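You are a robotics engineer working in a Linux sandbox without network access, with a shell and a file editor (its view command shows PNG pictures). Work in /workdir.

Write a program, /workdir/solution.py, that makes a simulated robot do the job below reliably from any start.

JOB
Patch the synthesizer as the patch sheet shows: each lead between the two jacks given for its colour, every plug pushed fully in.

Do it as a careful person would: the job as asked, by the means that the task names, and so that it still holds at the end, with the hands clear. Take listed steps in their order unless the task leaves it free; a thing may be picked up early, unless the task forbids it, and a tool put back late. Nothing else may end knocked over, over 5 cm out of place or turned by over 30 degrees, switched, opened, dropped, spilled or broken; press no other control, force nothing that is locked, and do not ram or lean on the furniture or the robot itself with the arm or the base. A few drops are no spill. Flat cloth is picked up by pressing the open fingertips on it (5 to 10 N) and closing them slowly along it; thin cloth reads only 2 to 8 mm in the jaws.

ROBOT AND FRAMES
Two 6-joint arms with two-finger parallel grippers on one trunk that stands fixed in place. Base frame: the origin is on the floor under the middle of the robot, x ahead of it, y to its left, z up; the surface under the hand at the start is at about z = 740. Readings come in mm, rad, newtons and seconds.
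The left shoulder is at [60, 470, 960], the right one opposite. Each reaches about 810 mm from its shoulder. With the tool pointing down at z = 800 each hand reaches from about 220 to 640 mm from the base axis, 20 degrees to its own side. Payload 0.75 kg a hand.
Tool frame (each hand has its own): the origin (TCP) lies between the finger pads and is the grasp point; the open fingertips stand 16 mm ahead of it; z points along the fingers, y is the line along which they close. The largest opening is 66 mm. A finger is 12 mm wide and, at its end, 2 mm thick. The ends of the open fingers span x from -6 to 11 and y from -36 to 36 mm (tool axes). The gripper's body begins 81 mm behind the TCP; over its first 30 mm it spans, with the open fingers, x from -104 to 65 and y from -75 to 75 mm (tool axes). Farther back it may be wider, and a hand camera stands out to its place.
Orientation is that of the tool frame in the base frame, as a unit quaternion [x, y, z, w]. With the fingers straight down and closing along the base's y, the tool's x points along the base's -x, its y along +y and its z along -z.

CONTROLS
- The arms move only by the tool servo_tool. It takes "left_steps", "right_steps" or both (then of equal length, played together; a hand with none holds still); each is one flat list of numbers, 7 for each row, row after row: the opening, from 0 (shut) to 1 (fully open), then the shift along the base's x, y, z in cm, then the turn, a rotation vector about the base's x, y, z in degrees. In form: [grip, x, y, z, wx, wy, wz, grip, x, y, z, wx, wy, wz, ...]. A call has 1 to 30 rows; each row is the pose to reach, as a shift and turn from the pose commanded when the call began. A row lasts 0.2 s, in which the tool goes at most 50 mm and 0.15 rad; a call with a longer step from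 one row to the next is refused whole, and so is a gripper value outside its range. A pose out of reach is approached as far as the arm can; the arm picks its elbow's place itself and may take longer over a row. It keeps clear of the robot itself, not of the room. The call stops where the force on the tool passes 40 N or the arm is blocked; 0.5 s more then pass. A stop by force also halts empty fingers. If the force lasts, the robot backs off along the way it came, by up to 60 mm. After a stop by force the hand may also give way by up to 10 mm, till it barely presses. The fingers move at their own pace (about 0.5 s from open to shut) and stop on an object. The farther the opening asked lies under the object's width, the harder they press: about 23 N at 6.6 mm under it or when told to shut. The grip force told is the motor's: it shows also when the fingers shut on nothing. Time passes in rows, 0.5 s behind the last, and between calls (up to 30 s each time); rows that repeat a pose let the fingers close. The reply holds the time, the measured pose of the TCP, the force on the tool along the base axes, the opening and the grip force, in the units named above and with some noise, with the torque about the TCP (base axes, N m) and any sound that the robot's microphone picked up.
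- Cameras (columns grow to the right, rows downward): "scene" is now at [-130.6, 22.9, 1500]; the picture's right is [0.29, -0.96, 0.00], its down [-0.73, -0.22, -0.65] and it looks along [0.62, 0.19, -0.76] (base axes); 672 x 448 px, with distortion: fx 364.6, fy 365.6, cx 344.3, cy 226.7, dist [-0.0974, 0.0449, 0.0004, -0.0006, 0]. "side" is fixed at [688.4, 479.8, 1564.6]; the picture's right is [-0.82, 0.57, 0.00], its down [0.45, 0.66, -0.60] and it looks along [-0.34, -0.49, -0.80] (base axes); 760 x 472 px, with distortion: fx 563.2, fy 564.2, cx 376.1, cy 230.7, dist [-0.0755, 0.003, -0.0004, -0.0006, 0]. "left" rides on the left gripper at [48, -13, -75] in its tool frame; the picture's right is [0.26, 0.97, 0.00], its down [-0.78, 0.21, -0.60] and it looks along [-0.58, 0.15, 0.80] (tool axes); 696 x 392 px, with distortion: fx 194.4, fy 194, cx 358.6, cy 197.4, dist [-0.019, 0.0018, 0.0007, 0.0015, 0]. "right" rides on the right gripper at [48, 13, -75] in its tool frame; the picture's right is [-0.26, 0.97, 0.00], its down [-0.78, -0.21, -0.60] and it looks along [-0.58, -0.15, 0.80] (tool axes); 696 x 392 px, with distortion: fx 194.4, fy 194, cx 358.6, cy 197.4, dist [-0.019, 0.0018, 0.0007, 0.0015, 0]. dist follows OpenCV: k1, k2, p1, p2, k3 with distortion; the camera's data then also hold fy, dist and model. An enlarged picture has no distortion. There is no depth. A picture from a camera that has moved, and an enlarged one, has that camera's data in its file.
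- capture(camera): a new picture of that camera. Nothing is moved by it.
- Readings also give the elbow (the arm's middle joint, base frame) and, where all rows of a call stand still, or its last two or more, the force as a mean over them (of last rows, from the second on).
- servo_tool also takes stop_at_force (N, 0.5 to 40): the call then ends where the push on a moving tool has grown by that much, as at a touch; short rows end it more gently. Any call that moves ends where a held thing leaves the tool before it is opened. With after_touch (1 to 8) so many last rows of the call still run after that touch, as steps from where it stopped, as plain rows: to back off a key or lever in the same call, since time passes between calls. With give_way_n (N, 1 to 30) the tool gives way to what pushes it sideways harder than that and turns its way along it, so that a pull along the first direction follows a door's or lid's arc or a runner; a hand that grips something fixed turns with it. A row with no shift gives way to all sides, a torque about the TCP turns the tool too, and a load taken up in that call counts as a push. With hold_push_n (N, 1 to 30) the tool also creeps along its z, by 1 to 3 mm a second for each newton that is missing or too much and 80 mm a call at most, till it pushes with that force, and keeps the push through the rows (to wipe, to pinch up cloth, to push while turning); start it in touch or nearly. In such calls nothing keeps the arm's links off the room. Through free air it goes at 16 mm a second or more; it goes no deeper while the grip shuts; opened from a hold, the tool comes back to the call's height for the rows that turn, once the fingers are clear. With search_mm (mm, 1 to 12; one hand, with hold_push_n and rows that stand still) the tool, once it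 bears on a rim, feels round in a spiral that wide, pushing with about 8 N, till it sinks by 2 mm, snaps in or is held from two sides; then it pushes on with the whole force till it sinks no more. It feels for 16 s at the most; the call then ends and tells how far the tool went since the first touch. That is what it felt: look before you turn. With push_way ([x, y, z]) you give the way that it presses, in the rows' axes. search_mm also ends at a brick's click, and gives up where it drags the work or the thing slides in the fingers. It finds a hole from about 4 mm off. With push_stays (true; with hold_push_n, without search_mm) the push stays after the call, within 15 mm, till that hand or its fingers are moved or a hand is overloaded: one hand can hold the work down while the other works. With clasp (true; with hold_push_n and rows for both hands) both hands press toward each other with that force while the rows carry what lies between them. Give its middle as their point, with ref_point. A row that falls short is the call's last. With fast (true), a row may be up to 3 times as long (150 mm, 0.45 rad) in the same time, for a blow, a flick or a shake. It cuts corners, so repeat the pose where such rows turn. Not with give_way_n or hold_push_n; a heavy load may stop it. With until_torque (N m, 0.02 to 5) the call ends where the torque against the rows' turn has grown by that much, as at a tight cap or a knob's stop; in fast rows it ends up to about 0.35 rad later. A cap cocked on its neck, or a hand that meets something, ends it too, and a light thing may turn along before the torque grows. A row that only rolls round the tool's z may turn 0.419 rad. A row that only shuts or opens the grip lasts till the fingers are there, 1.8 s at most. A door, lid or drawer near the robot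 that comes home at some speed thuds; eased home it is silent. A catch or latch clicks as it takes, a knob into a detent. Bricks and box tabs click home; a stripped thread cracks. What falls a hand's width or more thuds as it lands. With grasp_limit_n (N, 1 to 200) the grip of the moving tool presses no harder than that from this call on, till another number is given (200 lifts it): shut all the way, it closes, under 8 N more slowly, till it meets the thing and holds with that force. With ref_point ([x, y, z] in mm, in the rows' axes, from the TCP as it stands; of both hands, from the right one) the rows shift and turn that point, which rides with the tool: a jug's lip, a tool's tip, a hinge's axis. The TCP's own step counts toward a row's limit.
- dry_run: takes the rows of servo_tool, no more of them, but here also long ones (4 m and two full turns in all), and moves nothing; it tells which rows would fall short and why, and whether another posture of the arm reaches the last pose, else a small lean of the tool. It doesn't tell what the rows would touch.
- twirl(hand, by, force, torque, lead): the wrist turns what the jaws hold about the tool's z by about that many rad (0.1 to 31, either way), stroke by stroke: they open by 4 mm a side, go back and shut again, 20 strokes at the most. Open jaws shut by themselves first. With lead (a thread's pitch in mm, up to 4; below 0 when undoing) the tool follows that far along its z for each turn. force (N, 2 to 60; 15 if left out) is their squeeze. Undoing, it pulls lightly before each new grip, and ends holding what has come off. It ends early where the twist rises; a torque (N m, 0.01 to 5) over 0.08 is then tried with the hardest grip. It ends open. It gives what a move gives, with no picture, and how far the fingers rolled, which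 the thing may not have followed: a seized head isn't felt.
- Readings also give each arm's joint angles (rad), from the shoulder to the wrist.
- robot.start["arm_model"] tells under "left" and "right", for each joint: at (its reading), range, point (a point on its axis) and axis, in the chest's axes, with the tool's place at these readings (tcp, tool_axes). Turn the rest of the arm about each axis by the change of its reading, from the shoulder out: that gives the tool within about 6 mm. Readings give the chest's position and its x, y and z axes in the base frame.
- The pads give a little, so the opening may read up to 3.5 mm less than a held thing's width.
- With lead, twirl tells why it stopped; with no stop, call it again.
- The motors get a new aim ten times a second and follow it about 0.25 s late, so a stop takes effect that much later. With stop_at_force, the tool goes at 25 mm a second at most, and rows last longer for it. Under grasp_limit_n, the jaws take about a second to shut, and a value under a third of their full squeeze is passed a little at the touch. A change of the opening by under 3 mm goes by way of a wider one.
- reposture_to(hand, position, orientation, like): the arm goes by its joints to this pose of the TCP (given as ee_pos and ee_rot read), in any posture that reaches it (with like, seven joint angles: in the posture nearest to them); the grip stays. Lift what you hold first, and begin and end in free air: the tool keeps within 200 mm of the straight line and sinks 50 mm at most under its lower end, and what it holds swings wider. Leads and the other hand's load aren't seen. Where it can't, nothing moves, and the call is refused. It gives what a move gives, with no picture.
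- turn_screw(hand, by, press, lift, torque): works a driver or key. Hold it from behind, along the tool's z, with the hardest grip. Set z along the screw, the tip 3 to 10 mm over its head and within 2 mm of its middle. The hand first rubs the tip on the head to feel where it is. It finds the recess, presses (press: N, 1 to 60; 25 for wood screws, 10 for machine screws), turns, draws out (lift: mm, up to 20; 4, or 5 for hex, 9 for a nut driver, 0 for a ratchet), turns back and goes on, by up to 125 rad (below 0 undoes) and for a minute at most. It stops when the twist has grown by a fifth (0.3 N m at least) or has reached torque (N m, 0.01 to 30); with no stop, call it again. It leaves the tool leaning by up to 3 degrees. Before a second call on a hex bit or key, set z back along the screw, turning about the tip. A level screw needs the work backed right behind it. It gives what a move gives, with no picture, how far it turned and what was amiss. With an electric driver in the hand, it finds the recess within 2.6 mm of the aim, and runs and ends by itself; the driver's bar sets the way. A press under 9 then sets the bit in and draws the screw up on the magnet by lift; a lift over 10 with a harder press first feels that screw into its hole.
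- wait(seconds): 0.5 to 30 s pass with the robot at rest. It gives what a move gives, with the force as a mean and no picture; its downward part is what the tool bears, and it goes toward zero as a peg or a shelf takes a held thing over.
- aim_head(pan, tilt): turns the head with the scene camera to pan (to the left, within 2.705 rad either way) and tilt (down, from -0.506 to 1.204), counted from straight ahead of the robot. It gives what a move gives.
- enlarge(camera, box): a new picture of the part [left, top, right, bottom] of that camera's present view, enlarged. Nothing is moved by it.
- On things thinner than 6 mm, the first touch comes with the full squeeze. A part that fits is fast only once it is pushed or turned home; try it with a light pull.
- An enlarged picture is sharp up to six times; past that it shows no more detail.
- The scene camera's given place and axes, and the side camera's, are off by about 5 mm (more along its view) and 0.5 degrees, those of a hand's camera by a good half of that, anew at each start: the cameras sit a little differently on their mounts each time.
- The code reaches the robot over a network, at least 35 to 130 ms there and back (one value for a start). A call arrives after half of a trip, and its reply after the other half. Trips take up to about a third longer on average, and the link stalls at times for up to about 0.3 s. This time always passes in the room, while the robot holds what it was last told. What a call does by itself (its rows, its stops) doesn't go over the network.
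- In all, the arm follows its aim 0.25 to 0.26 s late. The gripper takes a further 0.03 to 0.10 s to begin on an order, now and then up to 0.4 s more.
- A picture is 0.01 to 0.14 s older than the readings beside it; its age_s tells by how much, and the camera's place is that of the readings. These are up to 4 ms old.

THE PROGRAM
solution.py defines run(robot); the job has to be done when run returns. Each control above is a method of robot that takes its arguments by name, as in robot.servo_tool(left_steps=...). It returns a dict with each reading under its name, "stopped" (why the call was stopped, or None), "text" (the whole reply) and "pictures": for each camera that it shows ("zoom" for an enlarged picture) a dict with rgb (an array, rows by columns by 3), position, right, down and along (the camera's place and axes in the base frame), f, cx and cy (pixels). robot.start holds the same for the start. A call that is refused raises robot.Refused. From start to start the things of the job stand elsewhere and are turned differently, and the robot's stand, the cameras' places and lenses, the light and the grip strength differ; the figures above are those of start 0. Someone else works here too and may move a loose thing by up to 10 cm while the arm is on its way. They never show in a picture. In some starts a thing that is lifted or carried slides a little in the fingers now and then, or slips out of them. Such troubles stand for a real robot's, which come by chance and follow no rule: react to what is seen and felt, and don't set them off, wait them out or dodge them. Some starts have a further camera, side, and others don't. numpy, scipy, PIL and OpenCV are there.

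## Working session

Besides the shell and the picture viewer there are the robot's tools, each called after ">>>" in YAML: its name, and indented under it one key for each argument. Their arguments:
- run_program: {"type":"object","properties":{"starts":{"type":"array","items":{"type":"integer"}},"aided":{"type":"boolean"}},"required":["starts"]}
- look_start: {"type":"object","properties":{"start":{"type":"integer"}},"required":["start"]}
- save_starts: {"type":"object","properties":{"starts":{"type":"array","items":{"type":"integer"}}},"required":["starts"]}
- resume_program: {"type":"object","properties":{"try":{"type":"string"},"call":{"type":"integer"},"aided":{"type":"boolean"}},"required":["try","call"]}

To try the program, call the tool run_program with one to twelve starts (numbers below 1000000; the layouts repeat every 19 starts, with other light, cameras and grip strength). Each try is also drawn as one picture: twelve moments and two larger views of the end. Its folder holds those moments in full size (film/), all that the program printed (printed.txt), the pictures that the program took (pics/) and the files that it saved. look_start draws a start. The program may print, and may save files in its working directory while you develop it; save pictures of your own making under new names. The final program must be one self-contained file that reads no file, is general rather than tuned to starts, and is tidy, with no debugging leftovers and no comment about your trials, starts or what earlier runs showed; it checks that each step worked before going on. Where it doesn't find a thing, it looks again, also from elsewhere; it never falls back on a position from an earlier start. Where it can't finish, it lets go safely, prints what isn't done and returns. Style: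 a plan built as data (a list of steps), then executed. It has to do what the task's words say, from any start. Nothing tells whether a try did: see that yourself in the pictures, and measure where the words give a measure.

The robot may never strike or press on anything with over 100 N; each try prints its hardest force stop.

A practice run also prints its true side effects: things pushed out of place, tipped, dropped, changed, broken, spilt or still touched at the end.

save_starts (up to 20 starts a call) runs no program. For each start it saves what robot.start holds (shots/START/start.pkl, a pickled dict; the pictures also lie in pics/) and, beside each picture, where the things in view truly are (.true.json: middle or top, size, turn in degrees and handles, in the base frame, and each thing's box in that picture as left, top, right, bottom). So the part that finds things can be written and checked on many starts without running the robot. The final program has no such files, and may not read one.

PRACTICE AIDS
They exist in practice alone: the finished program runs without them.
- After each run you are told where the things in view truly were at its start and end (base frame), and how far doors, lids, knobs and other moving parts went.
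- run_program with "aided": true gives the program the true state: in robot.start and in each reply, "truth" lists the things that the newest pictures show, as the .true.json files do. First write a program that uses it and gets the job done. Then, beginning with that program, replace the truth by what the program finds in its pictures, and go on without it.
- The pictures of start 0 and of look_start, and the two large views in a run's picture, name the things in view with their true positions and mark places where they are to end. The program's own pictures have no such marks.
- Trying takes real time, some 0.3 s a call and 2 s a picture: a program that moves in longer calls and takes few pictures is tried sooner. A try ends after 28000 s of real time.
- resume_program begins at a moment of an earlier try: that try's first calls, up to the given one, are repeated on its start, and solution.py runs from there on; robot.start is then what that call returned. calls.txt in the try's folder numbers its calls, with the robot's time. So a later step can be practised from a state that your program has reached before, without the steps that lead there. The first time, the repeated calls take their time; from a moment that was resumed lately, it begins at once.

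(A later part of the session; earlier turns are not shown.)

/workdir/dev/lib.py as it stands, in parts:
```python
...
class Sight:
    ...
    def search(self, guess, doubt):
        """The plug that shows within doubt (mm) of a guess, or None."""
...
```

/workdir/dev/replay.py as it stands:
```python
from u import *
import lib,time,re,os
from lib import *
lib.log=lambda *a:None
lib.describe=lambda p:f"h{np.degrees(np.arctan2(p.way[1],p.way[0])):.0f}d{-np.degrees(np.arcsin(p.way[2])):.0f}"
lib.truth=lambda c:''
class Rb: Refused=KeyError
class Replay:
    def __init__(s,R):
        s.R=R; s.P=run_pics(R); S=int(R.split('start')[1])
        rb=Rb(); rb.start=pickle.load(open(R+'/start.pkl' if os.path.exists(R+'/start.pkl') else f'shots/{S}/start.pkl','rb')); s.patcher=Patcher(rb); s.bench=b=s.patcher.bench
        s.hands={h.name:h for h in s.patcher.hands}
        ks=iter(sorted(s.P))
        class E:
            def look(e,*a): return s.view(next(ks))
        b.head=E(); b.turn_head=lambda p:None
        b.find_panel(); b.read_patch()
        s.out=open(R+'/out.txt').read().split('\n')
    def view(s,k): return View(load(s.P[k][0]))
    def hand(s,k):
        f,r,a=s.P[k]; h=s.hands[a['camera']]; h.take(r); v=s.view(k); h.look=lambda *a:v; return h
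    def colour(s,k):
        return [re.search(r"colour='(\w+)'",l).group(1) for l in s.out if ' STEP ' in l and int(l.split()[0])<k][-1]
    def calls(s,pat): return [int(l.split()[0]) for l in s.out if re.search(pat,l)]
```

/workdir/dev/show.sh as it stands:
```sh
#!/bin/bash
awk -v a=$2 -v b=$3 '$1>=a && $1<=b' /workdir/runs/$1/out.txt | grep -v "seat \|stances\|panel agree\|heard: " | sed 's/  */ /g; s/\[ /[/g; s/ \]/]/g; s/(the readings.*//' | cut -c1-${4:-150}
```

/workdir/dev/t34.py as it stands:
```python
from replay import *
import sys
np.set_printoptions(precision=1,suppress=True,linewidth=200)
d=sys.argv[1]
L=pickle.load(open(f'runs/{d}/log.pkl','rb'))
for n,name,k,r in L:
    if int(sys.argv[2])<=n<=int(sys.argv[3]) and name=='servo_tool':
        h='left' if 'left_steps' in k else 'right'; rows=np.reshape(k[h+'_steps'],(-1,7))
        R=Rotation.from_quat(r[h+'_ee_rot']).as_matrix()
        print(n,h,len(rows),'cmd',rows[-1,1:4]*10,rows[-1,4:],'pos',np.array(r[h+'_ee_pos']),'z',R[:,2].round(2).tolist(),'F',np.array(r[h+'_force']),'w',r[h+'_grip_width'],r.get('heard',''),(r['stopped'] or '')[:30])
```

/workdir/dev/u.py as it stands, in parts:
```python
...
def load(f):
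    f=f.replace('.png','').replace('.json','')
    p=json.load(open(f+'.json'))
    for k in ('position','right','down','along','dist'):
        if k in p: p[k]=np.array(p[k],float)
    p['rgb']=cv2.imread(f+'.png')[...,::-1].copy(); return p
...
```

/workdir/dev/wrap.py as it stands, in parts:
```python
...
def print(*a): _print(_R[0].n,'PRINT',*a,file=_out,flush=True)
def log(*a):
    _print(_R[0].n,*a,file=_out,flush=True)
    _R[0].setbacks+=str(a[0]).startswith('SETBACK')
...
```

```bash
cd /workdir && cat > dev/t39.py <<'E'
import re,glob,sys,numpy as np
def Ts(l): return [(np.array(m[0].split(),float),int(m[2])) for m in re.findall(r'T\[([^\]]*)\]h(-?\d+)d(-?\d+)',l)]
n=0
for d in sorted(sum((glob.glob(f'runs/{n}_start*') for n in sys.argv[1:]),[])):
    held=None
    for l in open(d+'/out.txt'):
        if ' STEP ' in l: c=re.search(r"colour='(\w+)'.*ends=(\d)",l).groups()
        if ' choice ' in l and c[1]=='1': ch=l.split()[2]+' '+' '.join(l.split()[-2:]); held=[]
        if re.match(r'\d+  tip ',l) and c[1]=='1' and held is not None: held+= [t for t in Ts(l) if t[0][2]<800]
        if ' eye ' in l and c[1]=='2' and held is not None:
            f=min(Ts(l),key=lambda t:t[0][2]); n+=1
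            if f[1]<28: print(d[5:],l.split()[0],c[0],ch,'held',[(t[0].astype(int).tolist(),t[1]) for t in held[:2]],'after',f)
            held=None
print(n)
E
python3 dev/t39.py 019 020 021
```

```text
019_start0 175 red left OSC OUT held [] after (array([389., -54., 748.]), 17)
019_start1 144 purple right ENV GATE held [] after (array([ 333., -225.,  746.]), 0)
019_start1 366 blue left LFO OUT held [] after (array([403.,  56., 752.]), 23)
019_start1 714 green right 10.4 None held [] after (array([ 492., -266.,  745.]), 0)
019_start1 928 yellow right AMP IN held [] after (array([300.,  90., 746.]), 0)
019_start1 1090 purple right ENV GATE held [] after (array([473.,  43., 745.]), 0)
019_start1 1656 green right 10.3 None held [] after (array([ 492., -266.,  745.]), 0)
019_start2 348 blue left 10.7 None held [] after (array([253., 152., 745.]), 0)
019_start2 1219 blue right LFO OUT held [] after (array([347., -86., 746.]), 0)
020_start1 61 purple right ENV GATE held [([400, 28, 752], 25), ([401, 26, 752], 25)] after (array([404.,  24., 751.]), 25)
020_start11 69 purple right ENV GATE held [([456, 20, 798], 0), ([456, 20, 798], 0)] after (array([456.,  20., 798.]), 0)
020_start4 562 yellow right FILTER OUT held [([318, -44, 748], 17), ([315, -45, 749], 17)] after (array([311., -46., 748.]), 17)
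020_start7 224 red left OSC OUT held [([358, 88, 746], 0), ([358, 88, 746], 0)] after (array([358.,  89., 746.]), 0)
020_start8 344 yellow left FILTER OUT held [([417, 43, 749], 17), ([417, 44, 749], 17)] after (array([417.,  47., 748.]), 17)
021_start11 70 purple right ENV GATE held [([373, 68, 746], 0), ([376, 68, 746], 0)] after (array([379.,  68., 747.]), -4)
021_start11 309 purple left CLOCK OUT held [([242, 166, 746], 0), ([242, 166, 746], 0)] after (array([242., 165., 746.]), 0)
021_start14 282 green right AMP LEVEL held [([403, -54, 749], 17), ([403, -54, 748], 17)] after (array([404., -53., 748.]), 17)
021_start15 161 red left OSC OUT held [([470, -212, 746], 0), ([471, -212, 746], -3)] after (array([ 474., -213.,  747.]), -8)
021_start15 327 red right FILTER IN held [([349, -146, 746], 0), ([349, -146, 746], 0)] after (array([ 349., -146.,  746.]), 0)
021_start16 116 blue left LFO OUT held [([438, -58, 746], 0), ([438, -58, 746], 0)] after (array([438., -58., 746.]), 0)
021_start16 175 red right FILTER IN held [([447, -47, 759], 50), ([459, -53, 771], 39)] after (array([455., -56., 781.]), 23)
021_start4 115 purple right ENV GATE held [([406, 35, 749], 17), ([405, 35, 749], 17)] after (array([405.,  35., 748.]), 17)
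021_start4 266 purple right CLOCK OUT held [([397, 85, 746], 0), ([395, 81, 746], -1)] after (array([392.,  71., 746.]), -3)
021_start8 107 blue left LFO OUT held [([461, 62, 747], 5), ([463, 49, 746], 0)] after (array([463.,  49., 746.]), 0)
021_start8 239 green right AMP LEVEL held [([451, 73, 749], 17), ([451, 73, 749], 17)] after (array([450.,  74., 749.]), 17)
021_start8 536 green right ENV OUT held [([323, 105, 746], 0), ([323, 105, 746], 0)] after (array([323., 105., 746.]), 0)
134
```

```bash
cd /workdir && dev/show.sh 021_start11 18 32; python3 dev/t34.py 021_start11 24 31; dev/show.sh 021_start4 18 80 | grep -v "cand\|search"; python3 dev/t34.py 021_start4 52 57;  grep -h " found " runs/021_start*/out.txt | sed 's/.*found \[//; s/\].*//' | awk '{r=sqrt($1*$1+$2*$2); h[int(r/2)*2]++; g[int(sqrt($3*$3)/2)*2]++} END{for(k in h) printf "xy%s:%s ", k, h[k]; for(k in g) printf "z%s:%s ", k, g[k]}'; ls runs/021_start11/c0[23]* | tr '\n' ' '
```

```text
19 cand [344.6 -184.3 744.8] h-102d1 0.21
19 cand [387.5 -194.8 744.9] h-102d1 0.23
19 eye scene [0.0, 0.0] truth T[370 -188 745]h-103d0 T[327 -178 745]h-103d0
19 choice right [344.6 -184.3 744.8] h-102d1 tilt 30 [-1. 0.2 -0.1] 4.7 ENV GATE
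21 search [(0.17, 4, 4), (0.17, 4, 4), (0.19, 5, 8), (0.19, 1, 42), (0.19, 5, 42), (0.2, 5, 43), (0.62, 0, 97), (0.62, 3, 157), (0.62, 8, 133)]
21 found [-3.2 0.3 -1.4] h-104d-0 h-104d-3 0.17
23 back 20 miss [0.1 -1.6 -1.5] tilt 32.5 -0.4 fit 0.22 F [-1.7 -2.3 1.6] z 744.3
25 back 0 miss [-0.4 1.5 -0.5] tilt 31.5 0.2 fit 0.13 F [-4.4 -4.8 6.] z 744.4
26 closed 9.6 [-3.8 -3.4 7.6]
28 held [-0.9 -0.2 1.1] tip [25.5 0. 26.9] tilt 29.0 0.4 fit 0.11 0.12 w 9.5
31 held [-5.5 -1.1 12.9] tip [23.8 -1.9 18.4] tilt -12.4 -1.5 fit 0.28 0.63 w 9.6
31 agree 71
31 tip [-15.8 -4.4 22.1] -> [-15.1 -4.9 21.7] T[384 152 750]h93d7 T[455 79 838]h-151d38
31 PRINT At ENV GATE: the purple plug turned in the fingers
31 SETBACK insertion the purple plug turned in the fingers T[384 152 750]h93d7 T[455 79 838]h-151d38
32 lay down [295.2 -170.9 748.1] h90d0
24 right 7 cmd [  2.1  -0.2 -18.5] [0.2 0.  0.6] pos [ 327.6 -164.8  756.7] z [-0.01, -0.52, -0.85] F [-4.4 -4.8  6. ] w 22.3  
26 right 3 cmd [0. 0. 0.] [0. 0. 0.] pos [ 327.5 -164.2  756. ] z [-0.01, -0.52, -0.86] F [-3.8 -3.4  7.6] w 9.6  
27 right 7 cmd [ 0.8  2.3 66.2] [ 1.3 -0.6 -0.1] pos [ 328.1 -165.2  803.7] z [-0.01, -0.52, -0.85] F [ 0.3  1.3 -1.8] w 9.5  
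29 right 24 cmd [ 10.3 196.  211.6] [ 43.1 -52.9 -25.9] pos [ 341.8   32.3 1026.7] z [0.71, -0.01, -0.7] F [-1.8 -4.1 -1.5] w 9.6  
30 right 23 cmd [ 101.7   46.3 -174.6] [30.3 -7.3  4. ] pos [441.4  78.1 850.4] z [0.78, 0.37, -0.5] F [-1.5 -4.6  1.4] w 9.6  
20 eye scene [0.0] truth T[258 -265 745]h-77d0 T[215 -275 745]h-77d0
20 choice right [261.2 -276. 744.9] h-77d0 tilt 35 [-0.9 -0.2 0.3] 8.0 ENV GATE
22 found [1.1 3.3 -1.6] h-77d-1 h-76d-4 0.17
24 back 20 miss [0.5 -0.7 -2.1] tilt 33.4 0.6 fit 0.11 F [1.4 1. 0.2] z 743.1
26 back 0 miss [0.5 -0.4 0.9] tilt 33.3 0.7 fit 0.11 F [2.8 3.7 11.1] z 745.8
28 closed 9.0 [1.6 1.7 1.9]
30 held [-1.7 -0. 4.8] tip [22.8 0.1 33.5] tilt 35.7 0.3 fit 0.1 0.15 w 9.0
33 held [-1.8 -0.2 4.5] tip [23.2 -0. 32.6] tilt 34.1 0.3 fit 0.25 0.26 w 9.4
33 agree 70
33 tip [-9.3 -3.1 22.1] -> [-11. -2.6 21.3] T[488 -70 838]h160d89 T[398 37 756]h136d39
35 held [-1.8 0. 4.7] tip [23. -0. 32.9] tilt 34.6 -0.1 fit 0.25 0.25 w 9.4
35 agree 76
35 tip [-0.3 -1.9 5.7] -> [-0.5 -1.5 5.9] T[498 -69 823]h160d89 T[397 35 756]h145d39
36 lower [1.2 -0.1 3.4] [-2.9 -2.4 1.2]
37 lower [2.1 0.4 2.8] [-0.4 -2.2 -0.5]
38 press [-0.3 -0.2 -2.] 0.5 -> [1.6 0.1 -0.6] [-0.7 0.6 3.7] 
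39 press [3.1 -0. -0.8] 2.5 -> [2.7 0.2 -0.5] [-5.4 -5.6 7.5] 
40 press [4.2 -0.1 -0.7] 2.5 -> [3.4 0.2 -0.5] [-5.2 -4.8 5.5] 
41 press [4.9 -0.1 -0.7] 2.5 -> [5.1 0.4 -0.6] [-4.8 -4.5 6.9] 
42 lower [-4.2 3.4 4.5] [3.3 3.1 -2.3]
43 lower [-3.2 0.6 4.4] [-1. -1.3 0.1]
44 press [-3.7 -0.3 -2.] 0.5 -> [-3.3 -0.6 -0.7] [-2.1 -1.4 5.3] 
45 press [-1.8 0.3 -0.9] 2.5 -> [-1.7 -0.2 -0.7] [-4.5 -3.8 6.7] 
46 press [-0.2 0.1 -0.9] 2.5 -> [-0.1 -0.2 -1.1] [-2.7 -3.5 7.6] 
47 press [1.4 0.1 -1.3] 2.5 -> [2.5 0.3 -1.2] [-3.3 -4.2 6.8] 
48 press [2.5 0.3 -8.] 2 -> [6.7 0.1 -3.] [-3.2 -5.6 10.] 
49 press [6.7 0.1 -8.] 7 -> [9.1 0.2 -4.2] [-3. -4.1 12.9] 
50 press [6.7 0.1 -8.] 12 -> [10.9 0. -5.5] [-0.7 -2.6 15.4] 
51 press [6.7 0.1 -8.] 16 -> [11.4 0. -6.3] [7.5 4.5 17.6] 
52 press [6.7 0.1 -8.3] 20 -> [11.4 -0.1 -6.3] [10.8 7.1 17.3] 
53 press [6.7 0.1 -8.3] 24 -> [11.3 -0.3 -6.3] [11.1 8.4 16.6] 
54 press [6.7 0.1 -8.3] 28 -> [11.1 -0.3 -6.4] [11.5 7.3 19.7] 
57 held [-4.2 -0.6 7.7] tip [25.7 -0.7 22.2] tilt 5.3 -0.3 fit 0.24 0.48 w 9.7
57 agree 69
57 tip [-15.6 -0. 23.9] -> [-15.2 -0.8 23.4] T[487 -67 840]h169d57 T[397 31 757]h161d40
57 PRINT At ENV GATE: the purple plug turned in the fingers
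57 SETBACK insertion the purple plug turned in the fingers T[487 -67 840]h169d57 T[397 31 757]h161d40
58 lay down [340.5 -92.8 748.1] h78d0
65 STEP Step(colour='purple', jacks=('ENV GATE', 'CLOCK OUT'), ends=1) real 178 robot 115.6 at 17:47:22
67 eye scene [0.0, 0.02] truth T[336 -77 747]h44d10 T[376 -199 746]h1d3
67 choice right [340.4 -86.8 744.8] h47d3 tilt 35 [0.7 -0.7 -0.3] 9.3 ENV GATE
69 found [3. -4.4 -2.] h40d7 h41d8 0.14
71 back 20 miss [-3.8 -2. 0.8] tilt 48.0 1.1 fit 0.13 F [-1.3 0.7 0.1] z 744.1
73 back 20 miss [-2. -4.8 2.3] tilt 32.6 -0.2 fit 0.11 F [-2.7 -1.7 1.4] z 747.6
75 back 20 miss [1.3 -0.4 -4.5] tilt 43.9 4.1 fit 0.12 F [2.2 2.6 -2.5] z 744.9
77 back 0 miss [-2.5 0.3 0.9] tilt 46.8 2.6 fit 0.13 F [-8. -11.3 12.9] z 745.1
78 servo_tool ["right hand out of reach, approached as far as the arm can: row 2 (row 2: the arm can't take that pose from this posture; short by 4.0 
78 PRINT Setback: the right hand fell short
78 SETBACK the right hand fell short T[336 -77 747]h44d10 T[376 -199 746]h1d3
52 right 3 cmd [-0.6 -0.6  1.6] [ 0.   0.  -0.1] pos [494.  -82.1 814.3] z [0.8, -0.04, -0.6] F [10.8  7.1 17.3] w 9.7  
53 right 3 cmd [-1.3 -1.4 -2.3] [-0.2  0.3 -0.1] pos [493.9 -82.2 814.3] z [0.8, -0.04, -0.6] F [11.1  8.4 16.6] w 9.7  
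54 right 3 cmd [-1.7 -1.8 -4.4] [-0.3  0.5 -0. ] pos [493.9 -82.2 814.3] z [0.8, -0.04, -0.6] F [11.5  7.3 19.7] w 9.7  
55 right 3 cmd [17.5 14.1 47.8] [ 3.  -4.8  0.9] pos [494.  -82.3 815.4] z [0.8, -0.04, -0.6] F [-0.1  1.8  1.9] w 9.7  
56 right 12 cmd [-20.7   2.4  39.3] [ 1.4  0.4 -0.6] pos [473.5 -79.6 842.5] z [0.79, -0.04, -0.61] F [ 3.5  3.6 -2.4] w 9.7  
xy0:23 xy2:55 xy4:33 xy6:20 xy8:13 xy10:4 xy14:2 xy20:1 xy34:1 xy398:2 xy402:2 xy406:2 xy410:2 z0:123 z2:24 z4:4 z6:1 z8:2 z10:1 z12:2 z14:2 z16:1 runs/021_start11/c021.jpg runs/021_start11/c023.jpg runs/021_start11/c025.jpg runs/021_start11/c028.jpg runs/021_start11/c031.jpg runs/021_start11/c032.jpg runs/021_start11/c039.jpg 
```

```bash
cd /workdir && python3 - <<'E'
import pickle,numpy as np
np.set_printoptions(precision=2,suppress=True)
for d,a,b in (('021_start4',68,78),):
    for n,h,aim,j,*_ in pickle.load(open(f'runs/{d}/aims.pkl','rb')):
        if a<=n<=b: print(n,h,aim,j)
    for n,name,k,r in pickle.load(open(f'runs/{d}/log.pkl','rb')):
        if n==b: print([l for l in r['text'].split('\n') if 'reach' in l],np.reshape(k['right_steps'],(-1,7)))
E
grep -c "fell short" runs/02[01]*/out.txt | grep -v ":0"; awk '$1>=65 && $1<=67' runs/021_start4/out.txt | cut -c1-150; dev/show.sh 021_start8 343 345; dev/show.sh 021_start8 325 343 | grep -v "cand\|search"
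```

```text
68 right [0.78 0.38 2.16 1.74 0.28 1.61] [0.78 0.38 2.15 1.72 0.27 1.64]
70 right [0.84 0.5  2.16 2.44 0.25 1.04] [0.83 0.51 2.16 2.43 0.25 1.05]
72 right [0.82 0.5  1.98 0.9  0.29 2.57] [0.82 0.51 2.   0.92 0.29 2.55]
74 right [0.83 0.46 2.14 2.26 0.25 1.18] [0.82 0.5  2.14 2.22 0.25 1.21]
76 right [0.85 0.56 2.13 2.51 0.28 0.95] [0.85 0.56 2.15 2.52 0.28 0.94]
["right hand out of reach, approached as far as the arm can: row 2 (row 2: the arm can't take that pose from this posture; short by 4.0 mm and 0.035 rad)"] [[ 0.33  0.46  0.27  1.67 -1.53  1.7   0.4 ]
 [ 0.33  0.61  0.6   2.35 -3.56  4.35  0.93]
 [ 0.33  0.53  0.91  2.74 -5.76  7.47  1.75]
 [ 0.33  0.02  0.68  1.03 -7.01  8.43  1.82]
 [ 0.33 -0.14  0.67  0.41 -7.29  8.61  1.81]
 [ 0.33 -0.14  0.67  0.41 -7.29  8.61  1.81]]
runs/020_start4/out.txt:2
runs/021_start4/out.txt:2
65   panel agree 95 [-0.1  1.  -1.2]
65 STEP Step(colour='purple', jacks=('ENV GATE', 'CLOCK OUT'), ends=1) real 178 robot 115.6 at 17:47:22
67   cand [340.4 -86.8 744.8] h47d3 0.17
67   cand [ 379.9 -209.6  744.9] h1d2 0.21
67  eye scene [0.0, 0.02] truth T[336 -77 747]h44d10 T[ 376 -199  746]h1d3
67  stances left {'ENV GATE': (1.3, -20), 'CLOCK OUT': (0.2, 0)}
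67  stances right {'ENV GATE': (0.5, 10), 'CLOCK OUT': (2.8, 40)}
67  choice right [340.4 -86.8 744.8] h47d3 tilt 35 [ 0.7 -0.7 -0.3] 9.3 ENV GATE
343 servo_tool ['stopped in row 6 (right hand): the arm was blocked; the commanded pose is now the measured one']
343 PRINT At AMP LEVEL: stopped in row 6 (right hand): the arm was blocked; the commanded pose is now the measured one
343 SETBACK insertion stopped in row 6 (right hand): the arm was blocked; the commanded pose is now the measured one T[494 109 803]h19d90 T[532 -17 80
344 lay down [362.9 -8.4 762.2] h-133d39
329 STEP Step(colour='green', jacks=('ENV OUT', 'AMP LEVEL'), ends=2) real 827 robot 536.4 at 17:57:30
331 eye scene [0.0] truth T[498 109 803]h21d90 T[540 -15 804]h142d89
331 choice right [523.8 -12. 820.2] h-14d87 tilt 35 [-0.3 1. -0.] 0.4 AMP LEVEL
333 found [0.2 -4.7 -16.6] h-1d84 h7d69 0.31
335 back 20 miss [-3.4 14.9 -3.2] tilt 31.3 0.7 fit 0.18 F [-2.6 -3.5 2.2] z 803.9
337 back 20 miss [0.2 2.8 -1.6] tilt 35.6 0.7 fit 0.16 F [-3.6 -4. 2.5] z 804.3
339 back 0 miss [0.7 0.6 -1.4] tilt 45.0 -1.8 fit 0.24 F [-3. -4.4 1.4] z 804.7
340 closed 9.5 [-4.5 -2.9 2.7]
342 held [-1.1 0.1 -0.5] tip [18.7 0.9 33.3] tilt 49.5 1.5 fit 0.18 0.19 w 10.1
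343 servo_tool ['stopped in row 6 (right hand): the arm was blocked; the commanded pose is now the measured one']
343 PRINT At AMP LEVEL: stopped in row 6 (right hand): the arm was blocked; the commanded pose is now the measured one
343 SETBACK insertion stopped in row 6 (right hand): the arm was blocked; the commanded pose is now the measured one T[494 109 803]h19d90 T[532 -17 80
```

```bash
cd /workdir && wc -l src/*.py && cat src/00_head.py src/50_hand.py
```

```text
   70 src/00_head.py
  147 src/10_geometry.py
   49 src/20_colour.py
   48 src/25_fingers.py
  151 src/30_plug.py
  143 src/40_panel.py
   28 src/42_sheet.py
   97 src/45_arm.py
  217 src/50_hand.py
  198 src/55_bench.py
  122 src/60_grasp.py
  117 src/65_pick.py
  105 src/70_insert.py
  251 src/80_job.py
 1743 total
"""Patches the synthesizer as its patch sheet shows. Lengths are in mm."""

from collections import namedtuple
from itertools import product

import cv2
import numpy as np
from scipy import ndimage
from scipy.spatial import cKDTree
from scipy.spatial.transform import Rotation

PIXEL_MIDDLE = 0.5
TABLE_Z = 740.0
TABLE_MIDDLE = np.array([420.0, 0.0, TABLE_Z])

# The leads' colours: their hue, how far it may stray, and their least saturation.
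HUES = {"red": (2, 14, 0.45), "yellow": (48, 14, 0.45), "green": (122, 50, 0.28), "blue": (220, 26, 0.3),
        "purple": (280, 35, 0.3)}

# A plug, along its axis from the shoulder that meets the panel.
PIN, BODY, TAIL = 14.0, 26.0, 10.0
PIN_RADIUS, BODY_RADIUS, TAIL_RADII, CABLE_RADIUS = 1.75, 5.5, (4.5, 2.8), 1.9
PLUG_HALF = 5.1

# An arching cable holds its loose plug up on the pin, about so many degrees from upright.
USUAL_LEAN = 47.0

# The panel, seen from the front: x to the right, y to the back, from its middle.
PANEL_Z = TABLE_Z + 52.0
PANEL_HALF, SYNTH_HALF = np.array([168.0, 60.0]), (182.0, 63.0)
MODULES = [("CLOCK", "RUN", "RESET"), ("LFO", "RATE", "SYNC"), ("OSC", "PITCH", "WIDTH"),
           ("ENV", "GATE", "HOLD"), ("FILTER", "IN", "CUTOFF"), ("AMP", "IN", "LEVEL")]
MODULE_X = 56.0 * (np.arange(6) - 2.5)
JACKS = {f"{module} {name}": np.array([x + dx, y, 0.0])
         for (module, first, second), x in zip(MODULES, MODULE_X)
         for name, dx, y in ((first, -14, 4), (second, 14, 4), ("OUT", 0, -34))}
KNOB_Y, TABLE_EDGE_Y = 46.0, -290.0
ARCH_HEIGHT = 100.0

# The patch sheet leans back and shows the panel enlarged, this far up from its foot.
SHEET_LEAN, DIAGRAM_SCALE, DIAGRAM_RISE = np.radians(30), 1.13, 201.0

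# Outline edges of one finger in the tool's axes, y counted from its gripping face.
FINGER_EDGES = np.array([[[7.4, 2.45, 16], [15.0, 17.5, -20]],
                         [[-21.1, 5.5, -40], [-1.95, 0.4, 16]],
                         [[-1.95, 0.4, 16], [7.4, 0.4, 16]]])
FULL_OPENING, LOOK_OPENING, PICK_OPENING, RELEASE_OPENING = 66.0, 44.0, 22.0, 18.0
HELD_OPENING, HELD_SLACK = 9.8, 1.6
TOUCH_FORCE = 7.0

# Sections of one finger (z, x from and to, y from and to) and the hand's blocks (x, y and z, each from and to).
FINGER_SECTIONS = np.array([[-77, -26, 27, 6.5, 26], [-44, -22, 26, 6, 26], [-30, -18, 17, 4.6, 21.7],
                            [16, -2, 7.4, 0.3, 2.5]])
HAND_BLOCKS = [((-26, 22), (-75, 75), (-113, -77)), ((45, 65), (-24, 24), (-95, -75)),
               ((-104, -62), (-22, 22), (-148, -95)), ((-118, -104), (-22, 22), (-148, -115)),
               ((-35, 35), (-35, 35), (-230, -113))]

# The robot's own stand and shoulders, as upright blocks: x, y, half their width and depth, and their top.
ROBOT_POSTS = [(0, 0, 180, 600, 834), (60, 470, 105, 105, 1020), (60, -470, 105, 105, 1020)]

# The arm's joints: sag and growth of the friction band (rad for each N m of load), the band itself (rad)
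# and their stiffness (N m for each rad).
SAG = np.array([0, 2.9, 2.0, 9.0, 4.0, 0]) / 1000
BAND = np.array([2.4, 8.0, 6.0, 2.0, 2.5, 2.0]) / 1000
BAND_GROWTH = np.array([0, 1.6, 0, 0, 0, 0]) / 1000
STIFFNESS = np.array([150.0, 265.0, 265.0, 150.0, 150.0, 40.0])


class Setback(Exception):
    """A step did not work; the scene has to be looked at anew."""
# ---------------------------------------------------------------- the hands

def enlarged(robot, camera, size, middle, zoom):
    """A new picture round a pixel of a camera's view."""
    extent = np.round(size / zoom)
    corner = np.clip(np.round(np.ravel(middle) - extent / 2), 0, size - extent)
    reply = robot.enlarge(camera=camera, box=[int(n) for n in (*corner, *(corner + extent))])
    return View(reply["pictures"]["zoom"])


def row_count(a, b, pace, turn):
    return int(max(np.linalg.norm(b.t - a.t) / pace, np.linalg.norm(rotvec(b.R @ a.R.T)) / turn)) + 1


def rows_through(targets, pace, turn=0.12):
    """Poses along straight lines through the targets, without the first, at most pace mm and turn rad apart."""
    poses = []
    for a, b in zip(targets, targets[1:]):
        count = row_count(a, b, pace, turn)
        poses += [a.toward(b, (i + 1) / count) for i in range(count)]
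    return poses


class Hand:
    """One arm with its gripper and camera.

    The robot is spoken to by the chain of its motors; all else goes by a calibrated one.
    A joint sticks until its aim leads it by its friction band, so the hand keeps
    track of where in that band each aim lies, and takes up the slack as it sets off.
    """

    def __init__(self, robot, name):
        self.robot, self.name = robot, name
        self.motors, self.chain = Chain(robot.start, name), Chain(robot.start, name)
        self.take(robot.start)
        self.aim, self.slack, self.offset = self.joints, np.zeros(6), np.zeros(6)
        self.aim_known = False
        self.heard = ""
        self.lens = View(robot.start["pictures"][name])
        self.read_mount = self.pose.inv() @ self.lens.pose
        self.mount, self.mount_seen = fit_mount(self.lens, self.read_mount)
        self.grip = FULL_OPENING
        self.rest = Pose(axes(-UP, [-1, 0, 0]), [300, 420 if name == "left" else -420, TABLE_Z + 260])

    def take(self, reply):
        """Takes in a reply's readings; the finer reading of the tool's place sharpens the joint angles."""
        self.reply = reply
        coarse = self.reading("joint angles")[self.chain.moving]
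        read = Pose(Rotation.from_quat(self.reading("ee_rot")).as_matrix(), self.reading("ee_pos"))
        miss, J = self.motors.miss(coarse, read)
        self.joints = coarse + np.linalg.solve(J.T @ J + 100 ** 2 * np.eye(6), J.T @ miss)
        self.pose = self.chain.pose(self.joints)
        self.opening = float(self.reading("grip_width"))
        self.force = self.reading("force")

    def reading(self, what):
        return np.array(self.reply[f"{self.name}_{what}"], float)

    def send(self, aims):
        """Gives the joints these aims, one to a row."""
        command = self.motors.pose(self.aim)
        poses = rows_through([command, *map(self.motors.pose, aims)], 48, 0.145)
        for part in np.array_split(poses, -(-len(poses) // 30)):
            rows = [[self.grip / FULL_OPENING, *(pose.t - command.t) / 10, *np.degrees(rotvec(pose.R @ command.R.T))]
                    for pose in part]
            self.take(self.robot.servo_tool(**{f"{self.name}_steps": np.ravel(rows).tolist()}))
            self.heard += str(self.reply.get("heard", ""))
            if self.reply["stopped"] or "out of reach" in self.reply["text"]:
                self.aim, self.aim_known = self.joints, False
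                raise Setback(self.reply["stopped"] or f"the {self.name} hand fell short")
            command = part[-1]
        self.aim = aims[-1]
        self.robot.aims.append((self.robot.n, self.name, self.aim, self.joints, self.force, self.reading('ft_torque'))) #DEV

    def follow(self, path, strain=None):
        """Goes through joint angles: in free air, or against something with this strain in the joints."""
        start, aims = self.joints, []
        for before, joints in zip([start, *path], path):
            step = joints - before
            self.slack = self.slack + 0.8 * np.minimum(np.abs(step) / 0.002, 1) ** 2 * (np.sign(step) - self.slack)
            self.offset = self.offset * np.exp(-np.abs(step).max())
            sag, band = self.chain.friction(joints)
            aims.append(joints + sag + band * self.slack + self.offset + (0 if strain is None else strain))
        self.send(aims + aims[-1:])
        if strain is None and not self.touches():
            lead = self.aim - self.joints - sag
            slid = (self.joints - start) * np.sign(step) > 0.1 * band + 0.0005
            self.slack = np.where(slid, np.sign(step), np.clip((lead - self.offset) / band, -1, 1))
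            self.offset = np.clip(self.offset + 0.6 * (lead - band * self.slack - self.offset), -0.012, 0.012)

    def joints_at(self, pose, near=None):
        joints = self.chain.solve(pose, near)
        if joints is None or self.chain.room(joints) < 0:
            raise Setback(f"the {self.name} hand can't reach")
        return joints

    def move(self, *targets, pace=4.0, strain=None):
        """Goes in straight lines."""
        path = [self.joints]
        for pose in rows_through([self.pose, *targets], pace):
            path.append(self.joints_at(pose, path[-1]))
        self.follow(path[1:], strain)

    def travel(self, *targets, pace=35.0):
        """Goes by its joints, which is sure to stay within their limits."""
        path, before = [self.joints], self.pose
        for target in targets:
            joints = self.joints_at(target)
            count = max(row_count(before, target, pace, 0.12), int(np.abs(joints - path[-1]).max() / 0.2))
            path += list(np.linspace(path[-1], joints, count + 1)[1:])
            before = target
        self.follow(path[1:])

    def press(self, target, point, force):
        """Goes to a pose, pushing with a force at a point of the tool."""
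        self.move(target, strain=self.chain.strain(self.joints, point, force))

    def set_grip(self, grip):
        self.grip = grip
        self.send([self.aim] * 3)

    def touches(self):
        return self.force[2] > TOUCH_FORCE

    def holds_plug(self):
        return abs(self.opening - HELD_OPENING) < HELD_SLACK

    def raised(self, pose, z=0.0):
        """The pose at least at a height, drawn in and turned toward the resting pose as far as the arm needs."""
        pose = pose.shifted(max(z - pose.t[2], 0) * UP)
        inward = unit((self.chain.points[1] - self.chain.wrist(pose)) * [1, 1, 0])
        for drawn, turned in sorted(product(range(13), repeat=2), key=sum):
            easier = pose.toward(Pose(self.rest.R, pose.t), turned / 12).shifted(20 * drawn * inward)
            if self.chain.ease(easier) > 0.5:
                break
        return easier

    def at_rest(self):
        return np.linalg.norm(self.pose.t - self.rest.t) < 30

    def park(self):
        """Goes up and aside, out of the scene camera's view."""
        if not self.at_rest():
            self.travel(self.raised(self.pose, TABLE_Z + 190), self.rest, pace=45)
        if not self.aim_known:
            like = np.zeros(7)
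            like[self.chain.moving] = self.aim = self.joints_at(self.rest)
            pose = self.motors.pose(self.aim)
            self.take(self.robot.reposture_to(hand=self.name, position=pose.t.tolist(), like=like.tolist(),
                                              orientation=Rotation.from_matrix(pose.R).as_quat().tolist()))
            self.offset, self.aim_known = np.zeros(6), True

    def look(self, point, zoom):
        """An enlarged picture round a point given in the tool's axes."""
        return enlarged(self.robot, self.name, self.lens.size, self.lens.pixels(self.mount.inv()(point)), zoom)

    def over_panel(self, view, picture, tool, rough):
        """The tool's pose in the panel's axes, from a close or a rough guess of it; None if the panel doesn't show."""
        hidden = finger_mask(view, self.mount, self.opening, 0.4) | Colours(view.rgb).leads(margin=2)
        spread, reaches = np.array([8, 8, 8, 4, 4, 4.0]), (64, 20, 6, 3) if rough else (20, 6, 3)
        around, neighbours = product((0, -20, 20), (0, -25, 25), [0]), product((0, -56, 56), [0], [0])
        for shifts in (around, neighbours) if rough else ([0],):
            tool, agree = max((track_panel(view, tool.shifted(shift), self.mount, picture, spread, reaches, hidden)
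                               for shift in shifts), key=lambda found: found[1])
        log(' agree', agree) #DEV
        return tool if agree >= 12 else None


class Sight:
    """What a hand's camera shows of a lead; plugs are given in the tool's axes."""

    def __init__(self, hand, colour, point, zoom):
        self.mount, self.view = hand.mount, hand.look(point, zoom)
        self.colours = Colours(self.view.rgb)
        self.cover = self.colours.cover(colour)
        self.fingers = finger_mask(self.view, hand.mount, hand.opening, 0.4)
        self.hidden = self.fingers | self.colours.leads(but=colour)

    def fit(self, guess, spread):
        guess = guess.moved(self.mount.inv())
        return fit_plug(self.view, self.cover, guess, guess.middle, spread, self.hidden).moved(self.mount)

    def search(self, guess, doubt):
        """The plug that shows within doubt (mm) of a guess, or None."""
        expected = guess.moved(self.mount.inv())
        plugs = []
        for pixel, way in plug_shapes(self.cover, self.view.focal[0] / expected.middle[2], 3):
            for sense in (1, -1):
                ray, ways = slanted_ways(self.view, pixel, sense * way, (-30, 0, 30))
                middle = ray * np.linalg.norm(expected.middle)
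                if np.linalg.norm(middle - expected.middle) < doubt + 10:
                    plugs += [self.fit(Plug(middle + w * BODY / 2, w).moved(self.mount), [doubt / 2, 8, 8, 15, 12])
                              for w in ways if w @ expected.way > 0.3]

        def unlikeness(plug):
            aside = np.linalg.norm(np.cross(plug.middle - guess.middle, unit(plug.middle - self.mount.t)))
            return plug.misfit + angle_between(plug.way, guess.way) / 300 + aside / (3 * doubt)

        log('   search', [(round(p.misfit, 2), int(angle_between(p.way, guess.way)), int(np.linalg.norm(p.middle - guess.middle))) for p in plugs]) #DEV
        return min((plug for plug in plugs if plug.misfit < 0.7), key=unlikeness, default=None)

    def plug(self, guess):
        """The plug that is expected close to a guess, or None."""
        plug = self.fit(guess, [4, 4, 4, 6, 6])
        if plug.misfit < 0.35:
            return plug
        plugs = [found for found in (plug, self.search(guess, 20)) if found and found.misfit < 0.7]
        return min(plugs, key=lambda found: found.misfit, default=None)

    def tempered(self, seen, guess, trust=1.0):
        """A seen plug whose distance and slant, which show poorly, are drawn toward those of a guess."""
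        ray = unit(seen.middle - self.mount.t)
        doubt = 1 - trust * np.interp(seen.misfit, [0.13, 0.4], [0.9, 0.25])
        slant = (seen.way + doubt * (guess.way - seen.way)) @ ray
        way = unit(seen.way - ray * (seen.way @ ray)) * np.sqrt(1 - slant ** 2) + slant * ray
        middle = seen.middle + doubt * ray * ((guess.middle - seen.middle) @ ray)
        return Plug(middle + way * BODY / 2, way, seen.misfit)
```

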